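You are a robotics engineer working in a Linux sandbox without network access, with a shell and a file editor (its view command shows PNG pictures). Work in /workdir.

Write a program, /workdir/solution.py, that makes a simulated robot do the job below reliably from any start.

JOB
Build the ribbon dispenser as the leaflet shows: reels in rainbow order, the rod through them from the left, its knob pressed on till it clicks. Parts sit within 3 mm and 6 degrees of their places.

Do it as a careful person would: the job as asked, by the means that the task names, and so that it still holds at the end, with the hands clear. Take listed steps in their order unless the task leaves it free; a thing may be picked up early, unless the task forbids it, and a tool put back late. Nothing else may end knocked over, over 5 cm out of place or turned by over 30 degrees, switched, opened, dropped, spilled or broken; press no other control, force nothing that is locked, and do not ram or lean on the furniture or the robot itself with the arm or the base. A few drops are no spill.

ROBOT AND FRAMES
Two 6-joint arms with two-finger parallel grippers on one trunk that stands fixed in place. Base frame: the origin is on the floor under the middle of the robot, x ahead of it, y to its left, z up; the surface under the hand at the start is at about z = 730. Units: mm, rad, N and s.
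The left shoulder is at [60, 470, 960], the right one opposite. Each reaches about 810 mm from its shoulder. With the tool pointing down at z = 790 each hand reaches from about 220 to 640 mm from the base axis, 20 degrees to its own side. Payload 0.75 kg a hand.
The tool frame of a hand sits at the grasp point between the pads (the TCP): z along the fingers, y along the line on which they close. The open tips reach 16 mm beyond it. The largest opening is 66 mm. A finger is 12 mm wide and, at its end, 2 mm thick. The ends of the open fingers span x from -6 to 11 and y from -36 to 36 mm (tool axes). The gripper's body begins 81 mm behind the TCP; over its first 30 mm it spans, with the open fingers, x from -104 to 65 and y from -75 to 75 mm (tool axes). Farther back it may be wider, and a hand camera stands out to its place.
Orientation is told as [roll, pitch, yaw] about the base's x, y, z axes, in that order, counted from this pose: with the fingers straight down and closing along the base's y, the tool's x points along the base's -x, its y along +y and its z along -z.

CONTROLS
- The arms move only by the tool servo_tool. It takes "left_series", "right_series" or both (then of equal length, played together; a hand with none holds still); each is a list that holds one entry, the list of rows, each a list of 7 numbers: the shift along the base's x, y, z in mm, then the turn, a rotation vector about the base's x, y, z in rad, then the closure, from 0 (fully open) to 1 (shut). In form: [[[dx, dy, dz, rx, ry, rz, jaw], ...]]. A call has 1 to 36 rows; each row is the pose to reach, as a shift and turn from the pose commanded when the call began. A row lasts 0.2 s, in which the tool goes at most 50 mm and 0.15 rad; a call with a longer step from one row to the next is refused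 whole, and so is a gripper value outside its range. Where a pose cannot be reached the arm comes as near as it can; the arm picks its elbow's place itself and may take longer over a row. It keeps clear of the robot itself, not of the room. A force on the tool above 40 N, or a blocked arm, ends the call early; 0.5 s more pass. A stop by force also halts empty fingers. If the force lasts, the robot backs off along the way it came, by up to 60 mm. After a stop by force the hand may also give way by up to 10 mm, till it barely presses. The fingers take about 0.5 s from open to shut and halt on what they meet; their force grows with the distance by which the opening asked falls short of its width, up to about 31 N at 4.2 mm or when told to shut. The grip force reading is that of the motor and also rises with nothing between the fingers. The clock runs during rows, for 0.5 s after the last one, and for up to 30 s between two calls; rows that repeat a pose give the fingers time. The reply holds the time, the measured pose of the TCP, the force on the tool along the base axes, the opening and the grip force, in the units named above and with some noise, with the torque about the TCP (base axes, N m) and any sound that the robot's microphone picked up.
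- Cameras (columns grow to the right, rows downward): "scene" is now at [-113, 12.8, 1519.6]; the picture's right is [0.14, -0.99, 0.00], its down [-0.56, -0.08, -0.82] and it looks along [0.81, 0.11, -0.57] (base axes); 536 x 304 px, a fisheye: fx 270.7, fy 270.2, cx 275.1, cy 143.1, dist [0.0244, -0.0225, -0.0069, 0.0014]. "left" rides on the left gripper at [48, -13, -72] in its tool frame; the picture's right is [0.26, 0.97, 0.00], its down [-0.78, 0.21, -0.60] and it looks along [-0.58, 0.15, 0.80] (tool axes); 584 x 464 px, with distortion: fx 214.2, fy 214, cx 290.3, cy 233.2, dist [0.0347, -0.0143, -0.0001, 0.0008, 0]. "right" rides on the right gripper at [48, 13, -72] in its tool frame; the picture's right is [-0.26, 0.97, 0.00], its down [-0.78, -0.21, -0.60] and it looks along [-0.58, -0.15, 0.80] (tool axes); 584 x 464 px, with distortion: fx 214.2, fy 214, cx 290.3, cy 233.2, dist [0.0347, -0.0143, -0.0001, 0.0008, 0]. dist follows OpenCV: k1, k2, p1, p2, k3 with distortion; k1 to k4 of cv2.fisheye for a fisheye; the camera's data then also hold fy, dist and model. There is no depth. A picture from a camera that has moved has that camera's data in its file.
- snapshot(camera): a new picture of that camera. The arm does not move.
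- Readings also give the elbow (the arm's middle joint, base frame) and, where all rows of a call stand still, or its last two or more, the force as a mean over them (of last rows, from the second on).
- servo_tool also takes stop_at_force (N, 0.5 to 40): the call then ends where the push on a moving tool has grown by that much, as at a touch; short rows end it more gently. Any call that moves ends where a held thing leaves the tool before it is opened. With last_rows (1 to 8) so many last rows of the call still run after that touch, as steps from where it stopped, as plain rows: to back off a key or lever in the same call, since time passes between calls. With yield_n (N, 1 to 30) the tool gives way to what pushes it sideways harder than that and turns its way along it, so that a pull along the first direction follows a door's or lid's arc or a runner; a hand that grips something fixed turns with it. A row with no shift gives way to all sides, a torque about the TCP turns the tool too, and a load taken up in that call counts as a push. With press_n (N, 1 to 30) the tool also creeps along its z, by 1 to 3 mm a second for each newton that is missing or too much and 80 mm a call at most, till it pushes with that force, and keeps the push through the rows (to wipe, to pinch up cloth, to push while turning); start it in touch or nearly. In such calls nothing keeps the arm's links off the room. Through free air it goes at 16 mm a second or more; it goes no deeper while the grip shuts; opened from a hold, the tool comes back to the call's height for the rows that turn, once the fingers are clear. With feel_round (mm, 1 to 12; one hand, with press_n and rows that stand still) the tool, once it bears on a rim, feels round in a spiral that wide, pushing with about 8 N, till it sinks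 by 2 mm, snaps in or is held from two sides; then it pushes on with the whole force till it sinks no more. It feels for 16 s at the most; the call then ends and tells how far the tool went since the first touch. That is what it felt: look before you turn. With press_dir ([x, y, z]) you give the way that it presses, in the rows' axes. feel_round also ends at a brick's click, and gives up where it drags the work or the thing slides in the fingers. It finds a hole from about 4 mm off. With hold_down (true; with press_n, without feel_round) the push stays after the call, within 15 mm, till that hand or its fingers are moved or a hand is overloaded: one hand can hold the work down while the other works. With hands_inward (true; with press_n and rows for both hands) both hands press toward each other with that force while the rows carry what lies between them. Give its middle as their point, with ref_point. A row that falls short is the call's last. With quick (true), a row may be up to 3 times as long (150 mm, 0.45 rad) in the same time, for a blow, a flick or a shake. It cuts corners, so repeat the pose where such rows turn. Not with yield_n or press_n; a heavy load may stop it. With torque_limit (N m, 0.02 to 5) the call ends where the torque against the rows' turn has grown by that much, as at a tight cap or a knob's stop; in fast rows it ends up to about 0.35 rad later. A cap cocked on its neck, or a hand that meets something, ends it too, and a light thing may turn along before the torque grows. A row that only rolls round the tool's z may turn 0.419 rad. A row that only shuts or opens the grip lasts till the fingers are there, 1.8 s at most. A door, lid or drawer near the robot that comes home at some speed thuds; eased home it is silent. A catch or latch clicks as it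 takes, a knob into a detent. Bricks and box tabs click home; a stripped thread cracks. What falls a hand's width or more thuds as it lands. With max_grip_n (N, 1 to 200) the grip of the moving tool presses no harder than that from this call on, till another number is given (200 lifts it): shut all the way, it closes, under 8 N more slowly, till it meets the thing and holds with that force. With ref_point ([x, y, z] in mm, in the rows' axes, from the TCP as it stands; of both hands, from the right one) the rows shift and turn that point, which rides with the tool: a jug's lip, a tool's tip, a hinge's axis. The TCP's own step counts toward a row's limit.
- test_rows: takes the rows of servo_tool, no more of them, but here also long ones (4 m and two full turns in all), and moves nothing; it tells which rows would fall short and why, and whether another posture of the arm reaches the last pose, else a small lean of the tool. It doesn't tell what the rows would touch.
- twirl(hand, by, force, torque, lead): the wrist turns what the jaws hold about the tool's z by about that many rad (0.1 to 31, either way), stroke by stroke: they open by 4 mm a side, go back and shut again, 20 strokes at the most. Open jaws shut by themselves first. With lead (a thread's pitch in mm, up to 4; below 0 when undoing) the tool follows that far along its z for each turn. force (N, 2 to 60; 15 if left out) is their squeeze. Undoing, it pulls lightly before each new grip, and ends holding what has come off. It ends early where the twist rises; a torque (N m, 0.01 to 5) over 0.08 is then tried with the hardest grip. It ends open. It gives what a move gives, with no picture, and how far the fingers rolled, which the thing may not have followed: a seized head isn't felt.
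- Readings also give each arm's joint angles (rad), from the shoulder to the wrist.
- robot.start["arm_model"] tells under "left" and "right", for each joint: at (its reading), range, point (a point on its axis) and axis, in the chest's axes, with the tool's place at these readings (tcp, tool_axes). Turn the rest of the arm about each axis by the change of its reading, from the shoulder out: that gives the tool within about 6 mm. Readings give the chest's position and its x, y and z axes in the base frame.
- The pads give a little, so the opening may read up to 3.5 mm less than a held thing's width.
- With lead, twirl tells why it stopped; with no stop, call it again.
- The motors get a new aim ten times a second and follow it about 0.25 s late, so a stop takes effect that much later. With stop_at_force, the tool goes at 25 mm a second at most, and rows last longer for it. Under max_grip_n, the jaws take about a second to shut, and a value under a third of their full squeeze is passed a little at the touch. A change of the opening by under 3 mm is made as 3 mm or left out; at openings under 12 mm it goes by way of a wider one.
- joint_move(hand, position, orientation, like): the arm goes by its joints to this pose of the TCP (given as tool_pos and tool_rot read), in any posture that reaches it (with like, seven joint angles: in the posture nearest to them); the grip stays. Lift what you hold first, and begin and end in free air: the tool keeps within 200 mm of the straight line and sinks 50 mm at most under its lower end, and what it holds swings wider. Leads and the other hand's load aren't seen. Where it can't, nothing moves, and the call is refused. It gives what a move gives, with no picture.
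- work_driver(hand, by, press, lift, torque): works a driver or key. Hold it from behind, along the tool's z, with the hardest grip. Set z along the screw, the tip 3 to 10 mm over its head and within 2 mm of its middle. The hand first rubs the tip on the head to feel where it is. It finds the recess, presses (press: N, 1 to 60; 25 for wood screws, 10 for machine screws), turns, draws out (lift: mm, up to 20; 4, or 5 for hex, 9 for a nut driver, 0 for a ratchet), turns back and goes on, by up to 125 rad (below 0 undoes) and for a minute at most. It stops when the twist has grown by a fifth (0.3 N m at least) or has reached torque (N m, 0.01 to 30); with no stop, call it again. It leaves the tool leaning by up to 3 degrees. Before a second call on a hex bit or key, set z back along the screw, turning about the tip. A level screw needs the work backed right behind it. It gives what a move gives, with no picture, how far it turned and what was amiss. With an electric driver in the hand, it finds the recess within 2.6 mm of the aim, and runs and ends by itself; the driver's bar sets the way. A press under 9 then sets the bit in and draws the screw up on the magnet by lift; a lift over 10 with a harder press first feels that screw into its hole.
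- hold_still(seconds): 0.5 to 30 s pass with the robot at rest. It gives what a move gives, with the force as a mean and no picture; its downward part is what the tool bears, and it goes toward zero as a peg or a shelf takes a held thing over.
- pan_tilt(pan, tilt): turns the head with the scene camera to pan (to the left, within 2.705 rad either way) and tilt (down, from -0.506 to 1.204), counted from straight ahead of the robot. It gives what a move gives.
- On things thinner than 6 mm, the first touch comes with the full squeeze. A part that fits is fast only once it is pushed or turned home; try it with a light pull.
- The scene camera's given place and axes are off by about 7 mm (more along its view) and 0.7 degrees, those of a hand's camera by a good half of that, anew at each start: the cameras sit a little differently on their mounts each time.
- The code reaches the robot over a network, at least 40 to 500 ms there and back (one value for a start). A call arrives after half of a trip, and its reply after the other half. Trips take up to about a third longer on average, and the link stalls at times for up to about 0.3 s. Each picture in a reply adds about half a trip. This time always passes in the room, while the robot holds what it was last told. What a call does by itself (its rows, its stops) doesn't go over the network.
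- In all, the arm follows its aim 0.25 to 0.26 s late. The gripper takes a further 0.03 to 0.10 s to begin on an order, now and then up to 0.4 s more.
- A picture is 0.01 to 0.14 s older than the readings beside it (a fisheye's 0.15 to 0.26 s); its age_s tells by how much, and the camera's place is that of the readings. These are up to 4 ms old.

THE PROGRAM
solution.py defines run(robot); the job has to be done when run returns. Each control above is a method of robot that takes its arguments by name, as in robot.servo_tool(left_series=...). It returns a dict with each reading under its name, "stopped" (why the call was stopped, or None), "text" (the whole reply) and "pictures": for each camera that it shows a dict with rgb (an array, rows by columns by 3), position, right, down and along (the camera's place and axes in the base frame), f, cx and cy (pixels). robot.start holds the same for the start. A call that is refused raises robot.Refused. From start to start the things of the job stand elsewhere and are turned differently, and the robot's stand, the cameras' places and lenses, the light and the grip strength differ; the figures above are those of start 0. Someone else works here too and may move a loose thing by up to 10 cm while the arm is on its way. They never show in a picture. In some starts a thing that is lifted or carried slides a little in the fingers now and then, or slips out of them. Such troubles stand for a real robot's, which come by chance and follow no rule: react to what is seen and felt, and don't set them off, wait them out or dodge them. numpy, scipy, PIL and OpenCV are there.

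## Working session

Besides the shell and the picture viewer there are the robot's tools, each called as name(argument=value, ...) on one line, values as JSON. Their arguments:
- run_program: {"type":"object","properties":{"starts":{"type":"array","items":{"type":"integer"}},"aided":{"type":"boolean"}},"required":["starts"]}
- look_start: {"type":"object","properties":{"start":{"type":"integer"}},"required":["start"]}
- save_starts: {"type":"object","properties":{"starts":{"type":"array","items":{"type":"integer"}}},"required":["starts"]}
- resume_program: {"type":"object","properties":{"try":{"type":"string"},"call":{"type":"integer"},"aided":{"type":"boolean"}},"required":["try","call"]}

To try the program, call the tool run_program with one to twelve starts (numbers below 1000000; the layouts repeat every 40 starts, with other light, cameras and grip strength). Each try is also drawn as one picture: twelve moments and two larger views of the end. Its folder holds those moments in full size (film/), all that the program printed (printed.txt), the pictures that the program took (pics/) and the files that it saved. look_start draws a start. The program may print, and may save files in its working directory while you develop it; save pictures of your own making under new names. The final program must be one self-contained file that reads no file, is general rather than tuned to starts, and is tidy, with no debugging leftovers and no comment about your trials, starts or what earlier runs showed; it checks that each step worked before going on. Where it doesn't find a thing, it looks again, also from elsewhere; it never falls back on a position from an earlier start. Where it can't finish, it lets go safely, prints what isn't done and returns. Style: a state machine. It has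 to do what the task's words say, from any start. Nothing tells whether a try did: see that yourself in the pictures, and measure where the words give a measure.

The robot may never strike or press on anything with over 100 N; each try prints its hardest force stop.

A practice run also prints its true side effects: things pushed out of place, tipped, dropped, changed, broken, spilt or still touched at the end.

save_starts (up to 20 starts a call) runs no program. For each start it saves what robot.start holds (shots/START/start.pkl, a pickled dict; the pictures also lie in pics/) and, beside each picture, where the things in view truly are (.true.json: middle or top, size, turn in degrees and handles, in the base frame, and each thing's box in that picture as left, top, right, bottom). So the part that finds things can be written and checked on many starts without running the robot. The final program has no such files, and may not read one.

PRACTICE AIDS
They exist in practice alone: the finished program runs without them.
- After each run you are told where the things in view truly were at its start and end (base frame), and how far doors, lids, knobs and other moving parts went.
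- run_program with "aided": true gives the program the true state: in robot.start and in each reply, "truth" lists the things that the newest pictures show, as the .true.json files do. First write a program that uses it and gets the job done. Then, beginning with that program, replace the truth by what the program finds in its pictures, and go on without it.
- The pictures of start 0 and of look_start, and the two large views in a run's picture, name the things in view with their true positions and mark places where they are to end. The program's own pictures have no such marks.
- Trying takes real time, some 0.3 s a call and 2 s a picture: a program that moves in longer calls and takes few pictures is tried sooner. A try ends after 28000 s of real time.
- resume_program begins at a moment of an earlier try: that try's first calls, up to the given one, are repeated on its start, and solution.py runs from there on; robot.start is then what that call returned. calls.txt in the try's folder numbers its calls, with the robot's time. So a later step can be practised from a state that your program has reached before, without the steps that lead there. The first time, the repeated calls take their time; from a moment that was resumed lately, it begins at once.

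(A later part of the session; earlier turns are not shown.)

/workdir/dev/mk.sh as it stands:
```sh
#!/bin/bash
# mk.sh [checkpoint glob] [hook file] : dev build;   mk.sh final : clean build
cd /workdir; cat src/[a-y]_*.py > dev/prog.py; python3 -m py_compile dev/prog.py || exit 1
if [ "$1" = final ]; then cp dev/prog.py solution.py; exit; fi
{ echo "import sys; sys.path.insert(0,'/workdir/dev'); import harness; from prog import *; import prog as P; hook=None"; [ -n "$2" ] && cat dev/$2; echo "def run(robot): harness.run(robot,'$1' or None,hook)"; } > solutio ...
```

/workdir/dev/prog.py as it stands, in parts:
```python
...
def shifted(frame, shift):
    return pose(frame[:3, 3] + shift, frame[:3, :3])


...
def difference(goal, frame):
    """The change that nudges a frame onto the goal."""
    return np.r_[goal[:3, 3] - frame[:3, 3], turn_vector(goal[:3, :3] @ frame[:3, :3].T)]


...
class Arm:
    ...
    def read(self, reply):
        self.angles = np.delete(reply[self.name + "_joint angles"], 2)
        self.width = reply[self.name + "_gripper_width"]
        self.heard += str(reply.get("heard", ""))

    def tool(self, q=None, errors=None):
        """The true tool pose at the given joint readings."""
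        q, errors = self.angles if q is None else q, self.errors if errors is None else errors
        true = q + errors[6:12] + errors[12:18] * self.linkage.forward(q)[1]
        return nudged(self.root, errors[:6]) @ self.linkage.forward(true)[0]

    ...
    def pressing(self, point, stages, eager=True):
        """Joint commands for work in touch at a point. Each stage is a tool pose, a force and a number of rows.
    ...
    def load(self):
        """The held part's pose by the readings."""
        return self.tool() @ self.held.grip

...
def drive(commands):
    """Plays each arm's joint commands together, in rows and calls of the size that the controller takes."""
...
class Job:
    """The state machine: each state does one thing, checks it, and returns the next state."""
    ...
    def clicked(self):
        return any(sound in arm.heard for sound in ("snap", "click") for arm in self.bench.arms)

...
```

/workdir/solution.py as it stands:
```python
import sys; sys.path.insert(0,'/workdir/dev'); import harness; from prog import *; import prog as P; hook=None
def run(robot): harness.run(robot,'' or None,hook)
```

```bash
cd /workdir; python3 - <<'E'
import pickle,numpy as np
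np.set_printoptions(precision=1,suppress=True,linewidth=160)
L=pickle.load(open('runs/047_start60/log.pkl','rb'))
for n,name,k,r in L:
    if n in(376,377,379,381):
        print(n,r['text'][:200].replace('\n',' | '))
        print(r['left_joint angles'],r['right_joint angles'])
        a=np.array(k['left_series'][0]);b=np.array(k['right_series'][0])
        print(np.c_[a[:,:3],np.degrees(a[:,3:6]),b[:,:3],np.degrees(b[:,3:6])])
E
cat dev/harness.py | head -120; ls runs/047_start60/ck | tr '\n' ' ' | tail -c 600
```

```text
376 t: 998.4 | left_tool_pos: [546.4, 15.4, 788.1] | left_tool_rot: [-0.384, 0.667, 1.375] | left_force: [2.3, 12.0, -0.4] | left_ft_torque: [0.17, -0.04, -0.04] | left_gripper_width: 0.0 | left_finger_force: 20.9 | le
[0.644, 0.977, 0.0, 1.098, 0.787, 0.525, 1.567] [0.353, 0.799, 0.0, 1.36, 0.634, 0.826, 1.445]
[[  1.8   1.6   6.7   0.   -0.6   0.   -0.   -0.7  -3.8  -0.3   0.   -0.1]
 [  1.7   1.6   6.9  -0.1  -0.6   0.1  -0.1  -0.7  -3.6  -0.3   0.1  -0.1]
 [  1.6   1.7   7.   -0.2  -0.5   0.1  -0.2  -0.7  -3.5  -0.2   0.3  -0.2]
 [  1.5   1.8   7.1  -0.3  -0.5   0.1  -0.2  -0.7  -3.5  -0.2   0.4  -0.2]
 [-14.6 -13.1   2.2  -0.3  -0.1  -1.6  -9.7  16.3   3.2   0.4  -0.2   1.7]
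 [-14.6 -13.1   2.2  -0.3  -0.1  -1.6  -9.7  16.3   3.2   0.4  -0.2   1.7]
 [ -0.    1.   -0.1   0.    0.   -0.   -0.    0.7   0.2   0.   -0.    0. ]
 [ -0.    1.   -0.1   0.    0.   -0.   -0.    0.7   0.2   0.   -0.    0. ]]
377 t: 1000.5 | left_tool_pos: [545.0, 16.9, 786.8] | left_tool_rot: [-0.379, 0.668, 1.374] | left_force: [-3.0, 4.1, 0.0] | left_ft_torque: [-0.07, -0.07, 0.09] | left_gripper_width: 0.0 | left_finger_force: 20.0 | le
[0.642, 0.976, 0.0, 1.107, 0.799, 0.529, 1.553] [0.354, 0.803, 0.0, 1.353, 0.63, 0.831, 1.454]
[[  1.2   1.2   5.7   0.1  -0.6  -0.2  -2.6  -1.7 -13.   -0.8   0.7   0.2]
 [  1.1   1.3   6.1  -0.   -0.5  -0.1  -2.6  -1.7 -13.2  -0.7   0.9   0. ]
 [  1.    1.3   6.5  -0.1  -0.4  -0.   -2.7  -1.7 -13.4  -0.7   1.1  -0.1]
 [  1.    1.4   6.9  -0.3  -0.2   0.   -2.7  -1.7 -13.6  -0.6   1.3  -0.2]
 [-26.5 -24.7   4.2  -0.5  -0.1  -2.9 -18.1  28.7   4.5   0.6  -0.2   3. ]
 [-26.5 -24.7   4.2  -0.5  -0.1  -2.9 -18.1  28.7   4.5   0.6  -0.2   3. ]
 [  0.    0.3   0.    0.   -0.   -0.   -0.1   1.   -0.   -0.    0.   -0. ]
 [  0.    0.3   0.    0.   -0.   -0.   -0.1   1.   -0.   -0.    0.   -0. ]]
379 t: 1004.9 | left_tool_pos: [545.4, 17.1, 787.0] | left_tool_rot: [-0.382, 0.67, 1.374] | left_force: [-4.3, 2.9, 0.5] | left_ft_torque: [-0.03, -0.1, 0.04] | left_gripper_width: 0.0 | left_finger_force: 20.3 | left
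[0.642, 0.976, 0.0, 1.107, 0.803, 0.524, 1.55] [0.354, 0.803, 0.0, 1.354, 0.632, 0.838, 1.456]
[[ -8.7 -11.3   9.6  -0.6  -0.5  -1.1  -6.5  14.2   0.2   0.3   0.2   1.3]
 [-19.4 -23.4  12.   -1.   -0.5  -2.3 -13.3  27.2   2.5   0.7   0.1   2.6]
 [-30.4 -35.1  14.4  -1.3  -0.5  -3.6 -20.4  40.    4.8   1.    0.1   3.8]
 [-41.6 -46.7  16.8  -1.7  -0.6  -4.8 -27.9  52.7   7.1   1.3   0.1   5.1]
 [-67.3 -70.9  17.2  -2.1  -0.4  -7.7 -44.9  79.3  12.1   1.9  -0.1   8.1]
 [-94.2 -93.7  17.7  -2.4  -0.3 -10.5 -63.5 105.   17.1   2.5  -0.4  11. ]
 [-94.2 -93.7  17.7  -2.4  -0.3 -10.5 -63.5 105.   17.1   2.5  -0.4  11. ]
 [-68.  -71.3  13.7  -1.9  -0.2  -7.7 -44.8  79.8  13.9   1.9  -0.3   8.2]
 [-43.1 -47.6   9.7  -1.4  -0.1  -5.  -27.5  53.7  10.8   1.4  -0.3   5.3]
 [-43.1 -47.6   9.7  -1.4  -0.1  -5.  -27.5  53.7  10.8   1.4  -0.3   5.3]]
381 t: 1009.2 | left_tool_pos: [544.6, 15.9, 787.5] | left_tool_rot: [-0.374, 0.672, 1.382] | left_force: [-4.2, 2.9, 1.5] | left_ft_torque: [-0.04, -0.06, 0.05] | left_gripper_width: 0.0 | left_finger_force: 20.8 | le
[0.644, 0.976, 0.0, 1.105, 0.798, 0.527, 1.564] [0.354, 0.803, 0.0, 1.358, 0.637, 0.829, 1.454]
[[  -5.8  -12.    13.1   -1.    -0.9   -0.8   -6.2   13.7    0.3    0.3   -0.1    1.4]
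 [ -15.7  -24.1   16.2   -1.4   -1.    -2.   -12.8   26.7    2.6    0.7   -0.2    2.6]
 [ -26.1  -35.9   19.1   -1.8   -1.    -3.1  -19.7   39.6    5.     1.    -0.3    3.9]
 [ -36.7  -47.5   22.    -2.2   -1.1   -4.3  -26.9   52.2    7.3    1.4   -0.4    5.2]
 [ -62.3  -70.7   22.4   -2.5   -0.9   -7.1  -43.5   78.3   11.2    2.    -0.5    8. ]
 [ -89.2  -92.7   22.8   -2.8   -0.7   -9.9  -61.7  103.4   15.2    2.5   -0.6   10.8]
 [-117.1 -113.2   23.3   -3.1   -0.5  -12.7  -81.2  127.6   19.1    3.1   -0.6   13.6]
 [-117.1 -113.2   23.3   -3.1   -0.5  -12.7  -81.2  127.6   19.1    3.1   -0.6   13.6]
 [ -90.5  -92.5   19.3   -2.6   -0.4  -10.   -61.5  103.9   16.4    2.6   -0.7   10.8]
 [ -65.   -70.5   15.3   -2.1   -0.4   -7.3  -43.2   79.3   13.7    2.1   -0.7    8. ]
 [ -40.7  -47.4   11.3   -1.6   -0.3   -4.6  -26.2   53.7   10.9    1.6   -0.7    5.2]
 [ -40.7  -47.4   11.3   -1.6   -0.3   -4.6  -26.2   53.7   10.9    1.6   -0.7    5.2]]
"""dev wrapper: logs calls, traces fits, checkpoints"""
import sys, os, pickle, time, shutil, traceback, glob, copy
import numpy as np
import prog as P
np.set_printoptions(precision=1,suppress=True,linewidth=200)
D=np.array([1,1,1,57.3,57.3,57.3])
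class Link:
    def __init__(s,robot,n=0): s.r=robot; s.start=robot.start; s.Refused=robot.Refused; s.n=n; s.log=[]; s.t=0
    def __getattr__(s,name):
        if name.startswith('__'): raise AttributeError
        def f(**k):
            r=getattr(s.r,name)(**k); s.n+=1; s.t=r.get('t',s.t)
            s.log.append((s.n,name,k,{a:b for a,b in r.items() if a!='pictures'}))
            if r.get('stopped'): say('STOPPED',r['stopped'])
            snd=[l for l in r['text'].split('\n') if 'sound' in l or 'heard' in l or 'click' in l or 'thud' in l]
            if snd: say('SOUND',snd)
            return r
        return f
    def __reduce__(s): return (int,())
L=None; TR=open('trace.txt','w'); FITS=[]
def say(*a): print('%3d %4.0f'%(L.n,L.t),*a,file=TR,flush=True)
P.say=say
def wrap(cls,name,after):
    f=getattr(cls,name)
    def g(*a,**k):
        r=f(*a,**k); after(r,*a,**k); return r
    setattr(cls,name,g)
def small(v):
    v=copy.copy(v); v.rgb=v.rgb.astype(np.uint8); v.arm=v.arm and v.arm.name; v.fingers=None; return v
def names(bodies):
    N={id(getattr(P,n)):n for n in('BOARD','BASE','CHEEK','ROD','KNOB','RAIL')}; N.update({id(s):'REELS["%s"]'%c for c,s in P.REELS.items()}); N.update({id(s):'FINGERS[%d]'%c for c,s in P.FINGERS.items()})
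    return [(N.get(id(s)),f.copy()) for s,f in bodies]
def install():
    fc=P.fit_camera; last=[]
    def fit_camera(view,*a,**k): r=fc(view,*a,**k); last.append((r,view.pose)); return r
    P.fit_camera=fit_camera
    loc=P.locate
    def locate(view,bodies,prior,cov):
        t=time.time(); last.clear(); ok=loc(view,bodies,prior,cov); view.n=L.n
        i=[p is view.pose for _,p in last]; i=i.index(True) if True in i else 0; d=P.difference(view.pose,prior)
        say('  cam' if ok and i==0 else '  CAM locate'+(' ok' if ok else ' FAILED'),'%.2f'%last[i][0][1],'%d/%d'%(i,len(last)),d*D,'s%.0f'%(d@np.linalg.solve(cov+6*view.covariance+P.spread(.7,.3),d)),'%.1fs'%(time.time()-t))
        os.makedirs('views',exist_ok=True); pickle.dump((small(view),names(bodies),prior,cov),open('views/%03d.pkl'%L.n,'wb')); return ok
    P.locate=locate
    wrap(P.Aim,'go',lambda r,a,*f: say('    aim short %.1f beside %.1f'%r,'trim',a.trim*D))
    fb=P.fit_body
    def fit_body(shape,sights,prior,cov,reaches,start=None):
        r=fb(shape,sights,prior,cov,reaches,start); nm=names([(shape,prior)])[0][0]
        say('    fit',nm,'%.0f %.2f'%r[2:],P.difference(r[0],prior)*D,'sd',np.sqrt(np.diag(r[1]))*D)
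        FITS.append((L.n,nm,[(getattr(v,'n',0),names(b),c) for v,b,c in sights],prior,cov,reaches,r)); return r
    P.fit_body=fit_body
    wrap(P.Bench,'coloured',lambda r,*a: say('      colour %.2f'%r))
    wrap(P.Arm,'follow',lambda r,a,path,*x,**k: say('  move',a.name[0],len(path),'at',a.tool()[:3,3],'err',P.difference(a.tool(),a.tool(path[-1]))*D,'F',np.array(L.log[-1][3][a.name+'_force']).round().astype(int)))
    wrap(P.Arm,'press',lambda r,a,pt,*st: say('  press',a.name[0],'err',P.difference(a.tool()@(a.held.grip if a.held else np.eye(4)),st[-1][0]@(a.held.grip if a.held else np.eye(4)))*D,'want',st[-1][1],'F',np.array(L.log[-1][3][a.name+'_force']).round().astype(int)))
    def stiff(r,a,*x,**k):
        r=L.log[-1][3]
        if not a.in_step: return
        T=a.commanded_pose(a.angles); J=np.array([P.difference(a.commanded_pose(a.angles+1e-5*e),T)/1e-5 for e in np.eye(6)]).T; J[:3]/=1000
        open('stiff.txt','a').write(' '.join(map(str,np.r_[(a.command-a.angles-a.friction.lead(a.linkage.forward(a.angles)[1],np.zeros(6)))*1000,J.T@np.r_[r[a.name+'_force'],r[a.name+'_ft_torque']]]))+'\n')
    wrap(P.Arm,'press',stiff); wrap(P.Arm,'follow',stiff)
    wrap(P.Arm,'set_opening',lambda r,a,o: say('  jaw',a.name[0],o,a.width))
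    wrap(P.Job,'seen_in_place',lambda r,j,t,v: say('inspect',t.part.name,r,P.difference(t.part.pose,j.bench.base@t.place)[:3]))
    wrap(P.Bench,'spot',lambda r,b,p,v,*a: say('spot',p.name,r,len(v),r and p.middle(),r and p.pose[:3,1]))
    dr=P.drive
    def drive(c):
        try: dr(c)
        finally:
            if len(c)==2 and any(abs(a.force[1])>4 for a in c): say('force',max(abs(a.force[1]) for a in c),[a.tool()[:3,3] for a in c])
    P.drive=drive
    pc=P.plan_carry
    def plan_carry(*a,**k):
        t=time.time(); p=pc(*a,**k)
        if p.arm: say('plan',p.arm.name,'%.1f'%p.cost,'take',np.round((p.start@p.grasp.pose)[:3,2]*10),'cam',np.round((p.start@p.grasp.pose)[:3,0]*10),'leave',np.round((p.end@p.grasp.pose)[:3,2]*10),'cam',np.round((p.end@p.grasp.pose)[:3,0]*10),p.end[:3,3],'tcp',p.grasp.pose[:3,3],'%.1fs'%(time.time()-t))
        return p
    P.plan_carry=plan_carry
    st=P.Job.step
    def step(job,state):
        say('STATE',state.__name__,getattr(job.part,'name',''))
        os.makedirs('ck',exist_ok=True); pickle.dump((job,state.__name__,L.n),open('ck/%03d_%s.pkl'%(L.n,state.__name__),'wb'))
        return st(job,state)
    P.Job.step=step
    def pr(*a): say('PRINT',*a); print(*a)
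    P.print=pr
    P.Shape.__reduce__=lambda s:(shape_named,(names([(s,np.eye(4))])[0][0],))
    P.Kind.__reduce__=lambda s:(shape_named,([n for n in dir(P) if getattr(P,n) is s][0],))
def shape_named(n): return eval(n,vars(P))
class U(pickle.Unpickler):
    def find_class(s,m,n):
        try: return super().find_class(m,n)
        except AttributeError: return dict
def run(robot,resume=None,hook=None):
    global L
    L=Link(robot); install(); shutil.copy(P.__file__,'prog.py.txt'); t=time.time()
    try:
        if resume:
            job,state,L.n=U(open(glob.glob('/workdir/runs/'+resume)[0],'rb')).load()
            new=job.leaflet()
            for a,b in zip(job.tasks,new):
                b.done=a.done
                if job.task is a: job.task=b
            job.tasks=new
            if not hasattr(job,'inspected'): job.inspected=True
            job.robot=job.bench.robot=L
            for a in job.bench.arms: a.robot=L; a.__dict__.setdefault('heard','')
            job.__dict__.setdefault('homes',{})
            state=getattr(job,state,None)
        else: job=P.Job(L); state=None
        if hook: state=hook(job,state) or state
        P.MOST_SETBACKS=int(getattr(job,'most',P.MOST_SETBACKS))
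        job.run(state)
    finally:
        say('END real %.0f s'%(time.time()-t)); pickle.dump(L.log,open('log.pkl','wb')); pickle.dump(FITS,open('fits.pkl','wb'))
.pkl 287_take.pkl 296_review_grip.pkl 297_thread_rod.pkl 299_push_rod.pkl 332_release.pkl 335_check.pkl 336_inspect.pkl 345_choose.pkl 345_prepare.pkl 345_take.pkl 354_review_grip.pkl 355_offer_knob.pkl 357_back_rod.pkl 367_set_knob.pkl 372_press_knob.pkl 382_centre_rod.pkl 387_release.pkl 390_check.pkl 391_choose.pkl 391_inspect.pkl 398_choose.pkl 398_prepare.pkl 398_take.pkl 402_recover.pkl 405_find.pkl 414_prepare.pkl 414_take.pkl 421_review_grip.pkl 422_fit_rail.pkl 429_level_rail.pkl 459_release.pkl 462_check.pkl 463_choose.pkl 463_inspect.pkl 469_choose.pkl 469_finish.pkl 471_report.pkl 
```

```bash
cd /workdir; grep -l "press_n\|hands_inward\|quick" dev/*.py; ls -t dev/h*.py | head -30 | tr '\n' ' '; grep -l "press_n\|hands_inward" runs/*/calls.txt | head -20; grep -l "quick" runs/*/calls.txt | head; ls dev/*.md dev/*.txt 2>/dev/null; grep -n "press_knob\|KNOB_FORCES" dev/h*.py | head
```

```text
dev/k10.py
dev/h71.py dev/h70.py dev/harness.py dev/o0.txt
dev/o1.txt
dev/t26_0.txt
dev/t26_1.txt
dev/trace.txt
```

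```bash
cd /workdir; ls dev | tr '\n' ' '; echo; cat dev/k10.py; grep -l "press_knob\|KNOB_FORCES\|pressing" dev/k*.py; head -3 runs/047_start60/calls.txt; ls runs | sed 's/_start.*//' | uniq -c | awk '{printf "%s:%s ",$2,$1}'
```

```text
__pycache__ arm.pkl base0.py body.pkl bound.pkl crop.py e1.py ed.py em.py ex2.py ex3.py ex4.py fing.pkl fing.py fr.py h70.py h71.py harness.py k1.py k10.py k11.py k12.py k13.py k2.py k3.py k4.py k5.py k6.py k7.py k8.py k9.py kin0.py lg.py lib.py loc0.py loc5.pkl loc5b.pkl mk.sh mont.py o0.txt o1.txt ov.py prog.py refine.py sm.py so.py so2.py solution_041.py sweep.py t1.py t10.py t11.py t12.py t13.py t14.py t15.py t16.py t17.py t18.py t19.py t2.py t20.py t21.py t22.py t23.py t24.py t25.py t26.py t26_0.pkl t26_0.txt t26_1.pkl t26_1.txt t27.py t28.py t3.py t30.py t31.py t32.py t33.py t34.py t35.py t36.py t37.py t38.py t39.py t4.py t40.py t41.py t42.py t43.py t44.py t45.py t46.py t47.py t48.py t49.py t5.py t51.py t6.py t65.py t7.py t70.py t71.py t72.py t73.py t74.py t75.py t76.py t77.py t78.py t8.py t9.py tq.sh tr.sh trace.txt u.py 
def hook(job,state):
    import numpy as np
    def exp():
        b=job.bench; homes={a:a.tool() for a in b.arms}
        def rep(tag):
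            r=harness.L.log[-1][3]
            P.say(tag,*[x for a in b.arms for x in(a.name[0],difference(a.tool(),homes[a])[:3],np.array(r[a.name+'_force']))],[l for l in r['text'].split('\n') if not l.startswith(('left_','right_','chest','head','t:','right joints','left joints'))])
        def go(force,rows=4,**k):
            try: drive({a:a.pressing(a.tool()[:3,3],[(homes[a],force*np.array([0,-a.side,-0.08]),rows)]) for a in b.arms},**k)
            except (Interrupted,job.robot.Refused) as e: P.say('EXC',e)
            rep(f'F{force} {k}')
        go(6); go(12)
        go(14,hands_inward=True,press_n=11)
        job.robot.hold_still(seconds=0.5); rep('hold')
        go(16,hands_inward=True,press_n=13)
        go(19,hands_inward=True,press_n=15)
        go(22,hands_inward=True,press_n=18)
        go(25,hands_inward=True,press_n=21)
        job.robot.hold_still(seconds=0.5); rep('hold')
        return None
    P.Job.exp=lambda s: exp()
    return job.exp
dev/k10.py
dev/k12.py
dev/k13.py
dev/k4.py
1 1.4 s joint_move
2 9.3 s servo_tool
3 12.5 s servo_tool
002:1 004:1 005:1 006:1 007:2 008:1 009:1 010:1 011:1 012:1 013:1 014:1 015:1 016:1 017:1 018:1 019:1 020:1 021:1 022:1 023:1 024:1 025:1 026:1 027:1 028:3 029:12 030:1 031:1 032:1 033:1 034:12 035:12 036:1 037:12 038:1 039:1 040:12 041:1 042:4 043:8 044:4 045:6 046:1 047:12 
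```

```bash
cd /workdir; cat dev/k12.py dev/k13.py; for r in 030 031 032 033 036 038 039; do ls -d runs/${r}_*; head -1 runs/${r}_*/trace.txt; done; grep -h "F[0-9]\|snap\|STOPPED" runs/03[0-3]_*/trace.txt | cut -c1-230 | head -50
```

```text
def hook(job,state):
    import numpy as np
    def exp():
        b=job.bench; homes={a:a.tool() for a in b.arms}
        def rep(tag):
            r=harness.L.log[-1][3]
            P.say(tag,*[x for a in b.arms for x in(a.name[0],difference(a.tool(),homes[a])[:3],np.array(r[a.name+'_force']),a.width)],r.get('heard'),'t %.2f'%r['t'])
        def go(*st):
            ok=True
            try: drive({a:a.pressing(a.tool()[:3,3],[(homes[a],f*np.array([0,-a.side,-0.08]),n) for f,n in st]) for a in b.arms})
            except (Interrupted,job.robot.Refused) as e:
                ok=False
                for a in b.arms: a.force=np.zeros(3)
            rep(f'{st} rows {len(harness.L.log[-1][2]["left_series"][0])}')
            return ok
        go((5,3)); go((11,3)); go((16,3))
        for F in (24,27,30,33,36,40):
            ok=go((F,1),(F,1),(16,1))
            if job.clicked(): break
            if not ok: go((5,3),(16,4))
        go((0,5))
        for a in b.arms: b.look(a,free=False)
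        return None
    P.Job.exp=lambda s: exp()
    return job.exp
def hook(job,state):
    import numpy as np
    def exp():
        b=job.bench; homes={a:a.tool() for a in b.arms}
        def rep(tag):
            r=harness.L.log[-1][3]
            P.say(tag,*[x for a in b.arms for x in(a.name[0],difference(a.tool(),homes[a])[:3],np.array(r[a.name+'_force']),a.width)],r.get('heard'),'t %.2f'%r['t'])
        def go(*st):
            ok=True
            try: drive({a:a.pressing(a.tool()[:3,3],[(homes[a],f*np.array([0,-a.side,-0.08]),n) for f,n in st]) for a in b.arms})
            except (Interrupted,job.robot.Refused) as e:
                ok=False
                for a in b.arms: a.force=np.zeros(3)
            rep(f'{st} rows {len(harness.L.log[-1][2]["left_series"][0])}')
            return ok
        go((5,3)); go((11,3)); go((16,3))
        for F in (21,24,27,30,33,36,40):
            ok=go((F,1),(F,1),(16,1))
            pass
            if not ok: go((5,3),(16,4))
        go((0,5))
        for a in b.arms: b.look(a,free=False)
        return None
    P.Job.exp=lambda s: exp()
    return job.exp
runs/030_start10
274    0 STATE <lambda> knob
runs/031_start10
274    0 STATE <lambda> knob
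runs/032_start27
355    0 STATE <lambda> knob
runs/033_start10
274    0 STATE <lambda> knob
runs/036_start13
runs/038_start32
runs/039_start32
275  680 F6 {} l [-1.  -0.3 -0.9] [-0.9  4.7 -2.3] r [-0.2  1.   0.1] [ 2.  -4.8 -2. ] []
276  682 F12 {} l [-0.3 -1.   0.5] [ 0.7 10.2 -2. ] r [-0.   0.6 -0. ] [  2.2 -11.4  -3.1] []
277  684 F14 {'hands_inward': True, 'press_n': 11} l [ 1.8 -1.1  1.8] [-2.1 15.  -1.6] r [3.  0.1 1.8] [  0.9 -14.4  -1.4] []
279  686 F16 {'hands_inward': True, 'press_n': 13} l [ 3.3 -1.   3.3] [-1.6 19.3 -0.3] r [3.3 0.8 3.2] [ -0.2 -17.3  -1.4] []
280  688 SOUND ['heard: snap']
280  688 F19 {'hands_inward': True, 'press_n': 15} l [ -1.5 -20.1  14.8] [ 1.2 14.3  2.4] r [-4.3 14.6  4.1] [ -3.8 -17.2  -2.7] ['heard: snap']
281  690 F22 {'hands_inward': True, 'press_n': 18} l [  3.8 -19.6  11.2] [ 1.3 19.5  8.7] r [-2.4 14.6  6.1] [ -8.  -22.3   0.2] []
282  691 STOPPED stopped in row 3 (right hand): the arm was blocked; the commanded pose is now the measured one
282  691 F25 {'hands_inward': True, 'press_n': 21} l [ 11.6 -20.3  18.5] [ 2.8 -0.9  0.8] r [-0.7 15.9  8.8] [ 1.9  1.  -0.7] ['stops so far: 1', 'stopped in row 3 (right hand): the arm was blocked; the commanded pose is now the m
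289  703 STOPPED stopped in row 6 (right hand): the arm was blocked (hand on something outside); the commanded pose is now the measured one
290  705 STOPPED stopped in row 6 (right hand): the arm was blocked; the commanded pose is now the measured one
291  706 STOPPED stopped in row 6 (left hand): the arm was blocked (hand on something outside); the commanded pose is now the measured one
292  708 STOPPED stopped in row 6 (left hand): the arm was blocked (hand on something outside); the commanded pose is now the measured one
360  810 SOUND ['heard: snap']
360  810 ((27, 1), (27, 1), (16, 1)) rows 4 l [-1.4 -2.   1.2] [ 0.7 13.8 -3.2] 0.0 r [-0.1  1.   0.7] [ -0.7 -16.   -0.4] 20.6 snap t 810.50
279  686 STOPPED stopped in row 4 (left hand): the arm was blocked (hand on something outside); the commanded pose is now the measured one
281  689 STOPPED stopped in row 3 (right hand): the arm was blocked; the commanded pose is now the measured one
281  689 SOUND ['heard: snap']
281  689 ((27, 1), (27, 1), (16, 1)) rows 5 l [-1.7 -2.1  0.4] [-0.4  1.   0.9] 0.0 r [-0.3  0.7  0. ] [ 1.4  0.  -0.3] 20.6 snap t 689.20
283  693 STOPPED stopped in row 4 (right hand): the arm was blocked; the commanded pose is now the measured one
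285  696 STOPPED stopped in row 4 (right hand): the arm was blocked; the commanded pose is now the measured one
287  700 STOPPED stopped in row 3 (right hand): the arm was blocked; the commanded pose is now the measured one
289  704 STOPPED stopped in row 4 (right hand): the arm was blocked; the commanded pose is now the measured onehead: cannot open 'runs/036_*/trace.txt' for reading: No such file or directory
head: cannot open 'runs/038_*/trace.txt' for reading: No such file or directory
head: cannot open 'runs/039_*/trace.txt' for reading: No such file or directory
```

```bash
cd /workdir/dev; cat > k20.py <<'E'
def hook(job,state):
    import numpy as np
    def exp():
        b=job.bench; homes={a:a.tool() for a in b.arms}
        def rep(tag):
            r=harness.L.log[-1][3]
            print(tag,*[x for a in b.arms for x in(a.name[0],difference(a.tool(),homes[a])[:3],np.array(r[a.name+'_force']))],r.get('heard') or '',(r['stopped'] or '')[:30])
        def go(*st):
            ok=True
            given={a:(a.tool()-h)[1,3] for a,h in homes.items()}
            try: drive({a:a.pressing(a.tool()[:3,3],[(shifted(homes[a],given[a]*Y),f*np.array([0,-a.side,-0.08]),n) for f,n in st],eager=a is b.right) for a in b.arms})
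            except (Interrupted,job.robot.Refused) as e: ok=False
            rep(f'{st} rows {len(harness.L.log[-1][2]["left_series"][0])}')
            return ok
        go((6,6)); go((11,6)); go((16,6))
        for F in (21,25,29,33,37,41):
            ok=go((F,1),(F,1),(16,1))
            if job.clicked(): break
            if not ok: go((16,4))
        go((0,5))
        return None
    P.Job.exp=lambda s: exp()
    return job.exp
E
./mk.sh '047_start60/ck/372_press_knob.pkl' k20.py
```

```text
(no output)
```

resume_program(try="047_start60", call=372)

```text
start 60: the program ran to its end; ended at 1006 s after 10 calls; force stops 0; side effects: rd knob is still touched; picture: runs/048_start60/film.png
truly, at the start (base frame, mm): end cheek middle [625.0, 210.0, 777.0], turned -90.0 degrees; end cheek middle [625.0, 130.0, 777.0], turned -90.0 degrees; red satin reel middle [625.0, -340.0, 763.0], turned 10.0 degrees; orange satin reel middle [525.0, -400.0, 763.0], turned 11.0 degrees; yellow satin reel middle [525.0, -280.0, 763.0], turned 17.0 degrees; green satin reel middle [625.0, -280.0, 763.0], turned 12.0 degrees; blue satin reel middle [525.0, -340.0, 763.0], turned 13.0 degrees; purple satin reel middle [625.0, -400.0, 763.0], turned 8.0 degrees; reel rod middle [454.0, 167.0, 753.0], turned 0.0 degrees; tie rail middle [424.0, -191.0, 741.0], turned 118.0 degrees; rod knob middle [421.0, -340.0, 747.0], turned 180.0 degrees; dispenser base middle [550.0, -100.0, 752.0], turned -90.0 degrees; folded yellow t-shirt middle [555.0, -605.0, 761.0], turned -89.0 degrees; ribbon project board middle [520.0, -80.0, 741.0], turned -90.0 degrees; folded yellow t-shirt middle [565.0, -601.0, 740.0], turned -91.0 degrees
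truly, at the end (base frame, mm): end cheek middle [551.0, -24.0, 782.0], turned -90.0 degrees; end cheek middle [551.0, -177.0, 781.0], turned -90.0 degrees; red satin reel middle [551.0, -43.0, 779.0], turned 0.0 degrees; orange satin reel middle [551.0, -66.0, 779.0], turned 0.0 degrees; yellow satin reel middle [551.0, -89.0, 779.0], turned 0.0 degrees; green satin reel middle [551.0, -111.0, 779.0], turned 0.0 degrees; blue satin reel middle [551.0, -133.0, 779.0], turned 180.0 degrees; purple satin reel middle [551.0, -157.0, 779.0], turned 0.0 degrees; reel rod middle [552.0, -97.0, 778.0], turned 1.0 degrees; tie rail middle [425.0, -191.0, 741.0], turned 118.0 degrees; rod knob middle [552.0, -194.0, 778.0], turned 177.0 degrees; dispenser base middle [551.0, -100.0, 752.0], turned -90.0 degrees; ribbon project board middle [521.0, -80.0, 741.0], turned -90.0 degrees; dispenser leaflet middle [885.0, 22.0, 863.0], turned -95.0 degrees; folded yellow t-shirt middle [565.0, -601.0, 740.0], turned -91.0 degrees; folded yellow t-shirt middle [555.0, -605.0, 761.0], turned -89.0 degrees
((6, 6),) rows 7 l [ 0.8  1.1 -0.8] [ 4.4  3.9 -0.8] r [0.7 1.  0.9] [-2.4 -6.4 -0.9]  
((11, 6),) rows 7 l [-0.1  1.5 -1. ] [ 2.3  7.2 -1.6] r [0.1 1.7 0.4] [-0.4 -9.6 -0.5]  
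((16, 6),) rows 7 l [ 0.3  1.6 -1.5] [ 4.1 11.9 -1.3] r [-0.   2.   0.1] [ -1.7 -15.3  -0.8]  
((21, 1), (21, 1), (16, 1)) rows 4 l [ 0.  2. -2.] [-0.9 16.3 -0.9] r [0.5 2.8 1.1] [  0.4 -15.   -0.9]  
((25, 1), (25, 1), (16, 1)) rows 4 l [-0.1  3.1 -2.6] [-4.4  3.9  0.1] r [0.5 3.8 1.8] [ 2.4  0.5 -0.6]  stopped in row 3 (right hand):
((16, 4),) rows 5 l [-1.2  2.6 -4.4] [ 5.4  8.6 -2.8] r [ 0.9  3.3 -0.6] [  1.7 -14.2   2.6]  
((29, 1), (29, 1), (16, 1)) rows 6 l [-2.2  3.4 -5.4] [-1.5  1.3  0.6] r [ 0.2  4.3 -0.5] [ 1.3  1.2 -0.2]  stopped in row 4 (right hand):
((16, 4),) rows 5 l [-2.3  2.1 -4.6] [ 2.4 11.5 -1.6] r [ 0.6  3.  -1.3] [  5.3 -11.1  -0.7]  
((33, 1), (33, 1), (16, 1)) rows 6 l [1.2 0.6 0.9] [-0.9  0.4  1.3] r [ 0.7  3.5 -0.4] [ 2.2 -0.2 -0.3] snap stopped in row 3 (right hand):
((0, 5),) rows 6 l [-0.4  1.1 -1.2] [ 4.2 -1.8  0.2] r [ 0.3  3.4 -0.5] [ 4.6  1.7 -0.8]
```

```bash
cd /workdir/dev; python3 - <<'E'
s=open('k20.py').read()
s=s.replace("def hook(job,state):\n    import numpy as np\n","""def hook(job,state):
    import numpy as np, inspect
    src=open('/workdir/dev/prog.py').read(); a=src.index('def drive('); src=src[a:src.index('\\n\\n\\n',a)]
    src=src.replace('/ 42','/ 126').replace('/ 0.125','/ 0.375').replace('**series','quick=True,**series').replace('def drive','def qdrive')
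    exec(src,vars(P))
""").replace("try: drive(","try: (P.qdrive if len(st)>1 else drive)(")
open('k21.py','w').write(s)
E
./mk.sh '047_start60/ck/372_press_knob.pkl' k21.py
```

```text
(no output)
```

resume_program(try="047_start60", call=372)

```text
start 60: the program ran to its end; ended at 1006 s after 10 calls; force stops 0; side effects: rd knob is still touched; picture: runs/049_start60/film.png
truly, at the start (base frame, mm): end cheek middle [625.0, 210.0, 777.0], turned -90.0 degrees; end cheek middle [625.0, 130.0, 777.0], turned -90.0 degrees; red satin reel middle [625.0, -340.0, 763.0], turned 10.0 degrees; orange satin reel middle [525.0, -400.0, 763.0], turned 11.0 degrees; yellow satin reel middle [525.0, -280.0, 763.0], turned 17.0 degrees; green satin reel middle [625.0, -280.0, 763.0], turned 12.0 degrees; blue satin reel middle [525.0, -340.0, 763.0], turned 13.0 degrees; purple satin reel middle [625.0, -400.0, 763.0], turned 8.0 degrees; reel rod middle [454.0, 167.0, 753.0], turned 0.0 degrees; tie rail middle [424.0, -191.0, 741.0], turned 118.0 degrees; rod knob middle [421.0, -340.0, 747.0], turned 180.0 degrees; dispenser base middle [550.0, -100.0, 752.0], turned -90.0 degrees; folded yellow t-shirt middle [555.0, -605.0, 761.0], turned -89.0 degrees; ribbon project board middle [520.0, -80.0, 741.0], turned -90.0 degrees; folded yellow t-shirt middle [565.0, -601.0, 740.0], turned -91.0 degrees
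truly, at the end (base frame, mm): end cheek middle [551.0, -26.0, 782.0], turned -90.0 degrees; end cheek middle [551.0, -177.0, 781.0], turned -90.0 degrees; red satin reel middle [551.0, -43.0, 779.0], turned 0.0 degrees; orange satin reel middle [551.0, -66.0, 779.0], turned 0.0 degrees; yellow satin reel middle [551.0, -89.0, 779.0], turned 0.0 degrees; green satin reel middle [551.0, -111.0, 779.0], turned 0.0 degrees; blue satin reel middle [551.0, -133.0, 779.0], turned 180.0 degrees; purple satin reel middle [551.0, -157.0, 779.0], turned 0.0 degrees; reel rod middle [551.0, -98.0, 779.0], turned 1.0 degrees; tie rail middle [425.0, -191.0, 741.0], turned 118.0 degrees; rod knob middle [552.0, -195.0, 778.0], turned 177.0 degrees; dispenser base middle [551.0, -100.0, 752.0], turned -90.0 degrees; ribbon project board middle [521.0, -80.0, 741.0], turned -90.0 degrees; dispenser leaflet middle [885.0, 22.0, 863.0], turned -95.0 degrees; folded yellow t-shirt middle [565.0, -601.0, 740.0], turned -91.0 degrees; folded yellow t-shirt middle [555.0, -605.0, 761.0], turned -89.0 degrees
((6, 6),) rows 7 l [1.3 0.4 0.9] [ 2.7  4.7 -0.4] r [0.3 1.  0.5] [-3.  -6.3 -1.1]  
((11, 6),) rows 7 l [ 1.   2.  -2.2] [ 2.4  7.4 -0.9] r [0.  2.  1.3] [-2.9 -9.8 -0.4]  
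((16, 6),) rows 7 l [-1.3  1.6 -2.8] [ 7.2  7.8 -3.9] r [0.2 2.4 1.5] [  1.8 -11.6  -0.5]  
((21, 1), (21, 1), (16, 1)) rows 4 l [-1.2  2.9 -3.8] [-0.6 14.3  0.1] r [0.  3.8 1.1] [  1.6 -15.1  -1.3]  
((25, 1), (25, 1), (16, 1)) rows 4 l [-1.6  3.5 -4.3] [-4.5  3.6  0.5] r [0.7 3.5 1.2] [ 3.2  0.9 -1. ]  stopped in row 3 (right hand):
((16, 4),) rows 5 l [-1.8  2.6 -4.5] [ 7.1 10.  -2.8] r [ 0.3  3.5 -0.3] [ -0.8 -14.7   1.7]  
((29, 1), (29, 1), (16, 1)) rows 4 l [-1.5  4.4 -6.2] [-1.7  2.6  0.2] r [-0.2  4.5 -0.5] [ 0.9 -0.1  0. ]  stopped in row 3 (right hand):
((16, 4),) rows 5 l [-3.   2.9 -5.4] [ 1.4 12.2 -2.1] r [ 0.6  3.3 -1.2] [  2.3 -12.6  -1.8]  
((33, 1), (33, 1), (16, 1)) rows 4 l [ 1.1 -1.   2.1] [ 0.2 -1.3  1.8] r [-0.4  4.8 -0.3] [-0.2 -0.2 -1.1] snap stopped in row 3 (right hand):
((0, 5),) rows 6 l [-0.5 -1.5 -2.2] [-5.3  3.3  2.6] r [ 0.2  4.7 -0.3] [2.4 0.8 0.2]
```

```bash
cd /workdir/dev; python3 - <<'E'
s=open('k20.py').read()
a=s.index("        go((6,6))"); b=s.index("        go((0,5))")
open('k22.py','w').write(s[:a]+"""        for F in (6,11,16,21,25,29,33,37,41,45,49):
            s=min(F,16); go((s,4),(F,1),(F,1),(s,1))
            if job.clicked(): break
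"""+s[b:])
open('k23.py','w').write(s[:a]+"""        for F in (6,11,16,21,25,29,33,37,41,45,49):
            s=min(F,16); go((s,4),(s,3),(F,1),(F,1),(s,1))
            if job.clicked(): break
"""+s[b:])
E
./mk.sh '047_start60/ck/372_press_knob.pkl' k22.py
```

```text
(no output)
```

resume_program(try="047_start60", call=372)

```text
start 60: the program ran to its end; ended at 1009 s after 9 calls; force stops 0; side effects: rd rod is still touched; rd knob is still touched; picture: runs/050_start60/film.png
truly, at the start (base frame, mm): end cheek middle [625.0, 210.0, 777.0], turned -90.0 degrees; end cheek middle [625.0, 130.0, 777.0], turned -90.0 degrees; red satin reel middle [625.0, -340.0, 763.0], turned 10.0 degrees; orange satin reel middle [525.0, -400.0, 763.0], turned 11.0 degrees; yellow satin reel middle [525.0, -280.0, 763.0], turned 17.0 degrees; green satin reel middle [625.0, -280.0, 763.0], turned 12.0 degrees; blue satin reel middle [525.0, -340.0, 763.0], turned 13.0 degrees; purple satin reel middle [625.0, -400.0, 763.0], turned 8.0 degrees; reel rod middle [454.0, 167.0, 753.0], turned 0.0 degrees; tie rail middle [424.0, -191.0, 741.0], turned 118.0 degrees; rod knob middle [421.0, -340.0, 747.0], turned 180.0 degrees; dispenser base middle [550.0, -100.0, 752.0], turned -90.0 degrees; folded yellow t-shirt middle [555.0, -605.0, 761.0], turned -89.0 degrees; ribbon project board middle [520.0, -80.0, 741.0], turned -90.0 degrees; folded yellow t-shirt middle [565.0, -601.0, 740.0], turned -91.0 degrees
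truly, at the end (base frame, mm): end cheek middle [551.0, -24.0, 781.0], turned -90.0 degrees; end cheek middle [551.0, -177.0, 781.0], turned -90.0 degrees; red satin reel middle [551.0, -43.0, 779.0], turned 0.0 degrees; orange satin reel middle [551.0, -66.0, 779.0], turned 0.0 degrees; yellow satin reel middle [551.0, -89.0, 779.0], turned 0.0 degrees; green satin reel middle [551.0, -111.0, 779.0], turned 0.0 degrees; blue satin reel middle [551.0, -133.0, 779.0], turned -180.0 degrees; purple satin reel middle [551.0, -157.0, 779.0], turned 0.0 degrees; reel rod middle [552.0, -97.0, 778.0], turned -1.0 degrees; tie rail middle [425.0, -191.0, 741.0], turned 118.0 degrees; rod knob middle [552.0, -193.0, 779.0], turned -174.0 degrees; dispenser base middle [551.0, -100.0, 752.0], turned -90.0 degrees; ribbon project board middle [521.0, -80.0, 741.0], turned -90.0 degrees; dispenser leaflet middle [885.0, 22.0, 863.0], turned -95.0 degrees; folded yellow t-shirt middle [565.0, -601.0, 740.0], turned -91.0 degrees; folded yellow t-shirt middle [555.0, -605.0, 761.0], turned -89.0 degrees
((6, 4), (6, 1), (6, 1), (6, 1)) rows 8 l [ 0.4  0.2 -0. ] [-2.1  6.3 -0.3] r [ 1.2 -0.1  0.5] [ 1.  -4.6 -0.4]  
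((11, 4), (11, 1), (11, 1), (11, 1)) rows 8 l [ 0.2 -0.3  0.2] [1.2 9.8 0.1] r [-0.1  0.8  0.7] [  0.7 -10.9  -1. ]  
((16, 4), (16, 1), (16, 1), (16, 1)) rows 8 l [ 0.3  0.5 -0.4] [-1.8 14.8 -0.5] r [1.2 1.1 1.2] [  2.4 -12.   -1. ]  
((16, 4), (21, 1), (21, 1), (16, 1)) rows 8 l [ 0.7  0.5 -0.8] [ 5.1 12.1 -0.2] r [0.7 2.4 1.4] [  4.4 -14.3  -0.9]  
((16, 4), (25, 1), (25, 1), (16, 1)) rows 8 l [ 0.1  1.6 -1.5] [-2.8  3.2  0.7] r [0.9 2.1 0. ] [ 1.5 -0.1 -0.2]  stopped in row 7 (right hand):
((16, 4), (29, 1), (29, 1), (16, 1)) rows 10 l [ 0.1  2.  -1.1] [-0.5  0.4  1. ] r [0.2 2.9 0.1] [ 1.9 -0.7  0.6]  stopped in row 8 (right hand):
((16, 4), (33, 1), (33, 1), (16, 1)) rows 10 l [-1.6  3.  -4.9] [-3.4  3.6  0.6] r [-0.4  2.7 -0.1] [ 1.1 -0.2 -0.1]  stopped in row 7 (right hand):
((16, 4), (37, 1), (37, 1), (16, 1)) rows 12 l [-1.5  0.7 -1.6] [-4.5  2.8  0.6] r [0.4 3.4 1.4] [1.1 1.2 0. ] snap stopped in row 8 (right hand):
((0, 5),) rows 6 l [1.2 0.5 0.4] [ 1.5 -1.1 -0.1] r [0.5 3.  0.5] [ 0.8 -0.4  0.9]
```

```bash
cd /workdir/dev; ./mk.sh '047_start60/ck/372_press_knob.pkl' k23.py
```

```text
(no output)
```

resume_program(try="047_start60", call=372)

```text
start 60: the program ran to its end; ended at 1011 s after 8 calls; force stops 0; side effects: rd knob is still touched; picture: runs/051_start60/film.png
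truly, at the start (base frame, mm): end cheek middle [625.0, 210.0, 777.0], turned -90.0 degrees; end cheek middle [625.0, 130.0, 777.0], turned -90.0 degrees; red satin reel middle [625.0, -340.0, 763.0], turned 10.0 degrees; orange satin reel middle [525.0, -400.0, 763.0], turned 11.0 degrees; yellow satin reel middle [525.0, -280.0, 763.0], turned 17.0 degrees; green satin reel middle [625.0, -280.0, 763.0], turned 12.0 degrees; blue satin reel middle [525.0, -340.0, 763.0], turned 13.0 degrees; purple satin reel middle [625.0, -400.0, 763.0], turned 8.0 degrees; reel rod middle [454.0, 167.0, 753.0], turned 0.0 degrees; tie rail middle [424.0, -191.0, 741.0], turned 118.0 degrees; rod knob middle [421.0, -340.0, 747.0], turned 180.0 degrees; dispenser base middle [550.0, -100.0, 752.0], turned -90.0 degrees; folded yellow t-shirt middle [555.0, -605.0, 761.0], turned -89.0 degrees; ribbon project board middle [520.0, -80.0, 741.0], turned -90.0 degrees; folded yellow t-shirt middle [565.0, -601.0, 740.0], turned -91.0 degrees
truly, at the end (base frame, mm): end cheek middle [551.0, -24.0, 782.0], turned -90.0 degrees; end cheek middle [551.0, -177.0, 781.0], turned -90.0 degrees; red satin reel middle [551.0, -43.0, 779.0], turned 0.0 degrees; orange satin reel middle [551.0, -66.0, 779.0], turned 0.0 degrees; yellow satin reel middle [551.0, -89.0, 779.0], turned 0.0 degrees; green satin reel middle [551.0, -111.0, 779.0], turned 0.0 degrees; blue satin reel middle [551.0, -133.0, 779.0], turned -180.0 degrees; purple satin reel middle [551.0, -157.0, 779.0], turned 0.0 degrees; reel rod middle [552.0, -97.0, 779.0], turned 0.0 degrees; tie rail middle [425.0, -191.0, 741.0], turned 118.0 degrees; rod knob middle [552.0, -193.0, 779.0], turned -180.0 degrees;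 dispenser base middle [551.0, -100.0, 752.0], turned -90.0 degrees; ribbon project board middle [521.0, -80.0, 741.0], turned -90.0 degrees; dispenser leaflet middle [885.0, 22.0, 863.0], turned -95.0 degrees; folded yellow t-shirt middle [565.0, -601.0, 740.0], turned -91.0 degrees; folded yellow t-shirt middle [555.0, -605.0, 761.0], turned -89.0 degrees
((6, 4), (6, 3), (6, 1), (6, 1), (6, 1)) rows 11 l [ 0.4  0.2 -0. ] [-2.1  6.3 -0.3] r [ 1.2 -0.1  0.5] [ 1.  -4.6 -0.4]  
((11, 4), (11, 3), (11, 1), (11, 1), (11, 1)) rows 11 l [-1.3 -0.3 -0.2] [-2.8 12.  -0.2] r [0.1 1.  0.5] [ 0.8 -9.8 -1.1]  
((16, 4), (16, 3), (16, 1), (16, 1), (16, 1)) rows 11 l [ 0.  -0.2 -0.2] [-0.4 14.5  0.1] r [1.2 1.1 1.2] [  3.2 -13.2  -1. ]  
((16, 4), (16, 3), (21, 1), (21, 1), (16, 1)) rows 11 l [ 0.3  1.1 -1.7] [ 3.8 10.4 -1. ] r [-0.3  1.4  0.1] [ -0.4 -13.9  -1.2]  
((16, 4), (16, 3), (25, 1), (25, 1), (16, 1)) rows 11 l [-0.2  2.2 -2.1] [-4.4  3.4  0.8] r [1.2 2.2 0.7] [1.1 0.7 0.1]  stopped in row 10 (right hand)
((16, 4), (16, 3), (29, 1), (29, 1), (16, 1)) rows 13 l [-0.8  3.  -3.6] [-4.1  3.   1.3] r [-0.1  3.   0.8] [ 2.2  0.3 -0.3]  stopped in row 11 (right hand)
((16, 4), (16, 3), (33, 1), (33, 1), (16, 1)) rows 13 l [-2.6  1.4 -3.7] [-4.5  3.2  0.8] r [-0.1  2.8 -0.5] [ 2.5  1.6 -0.3] snap stopped in row 10 (right hand)
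((0, 5),) rows 6 l [2.  0.9 2.2] [ 1.7 -0.9 -0.9] r [ 0.3  1.6 -0.2] [ 3.4  2.  -1.1]
```

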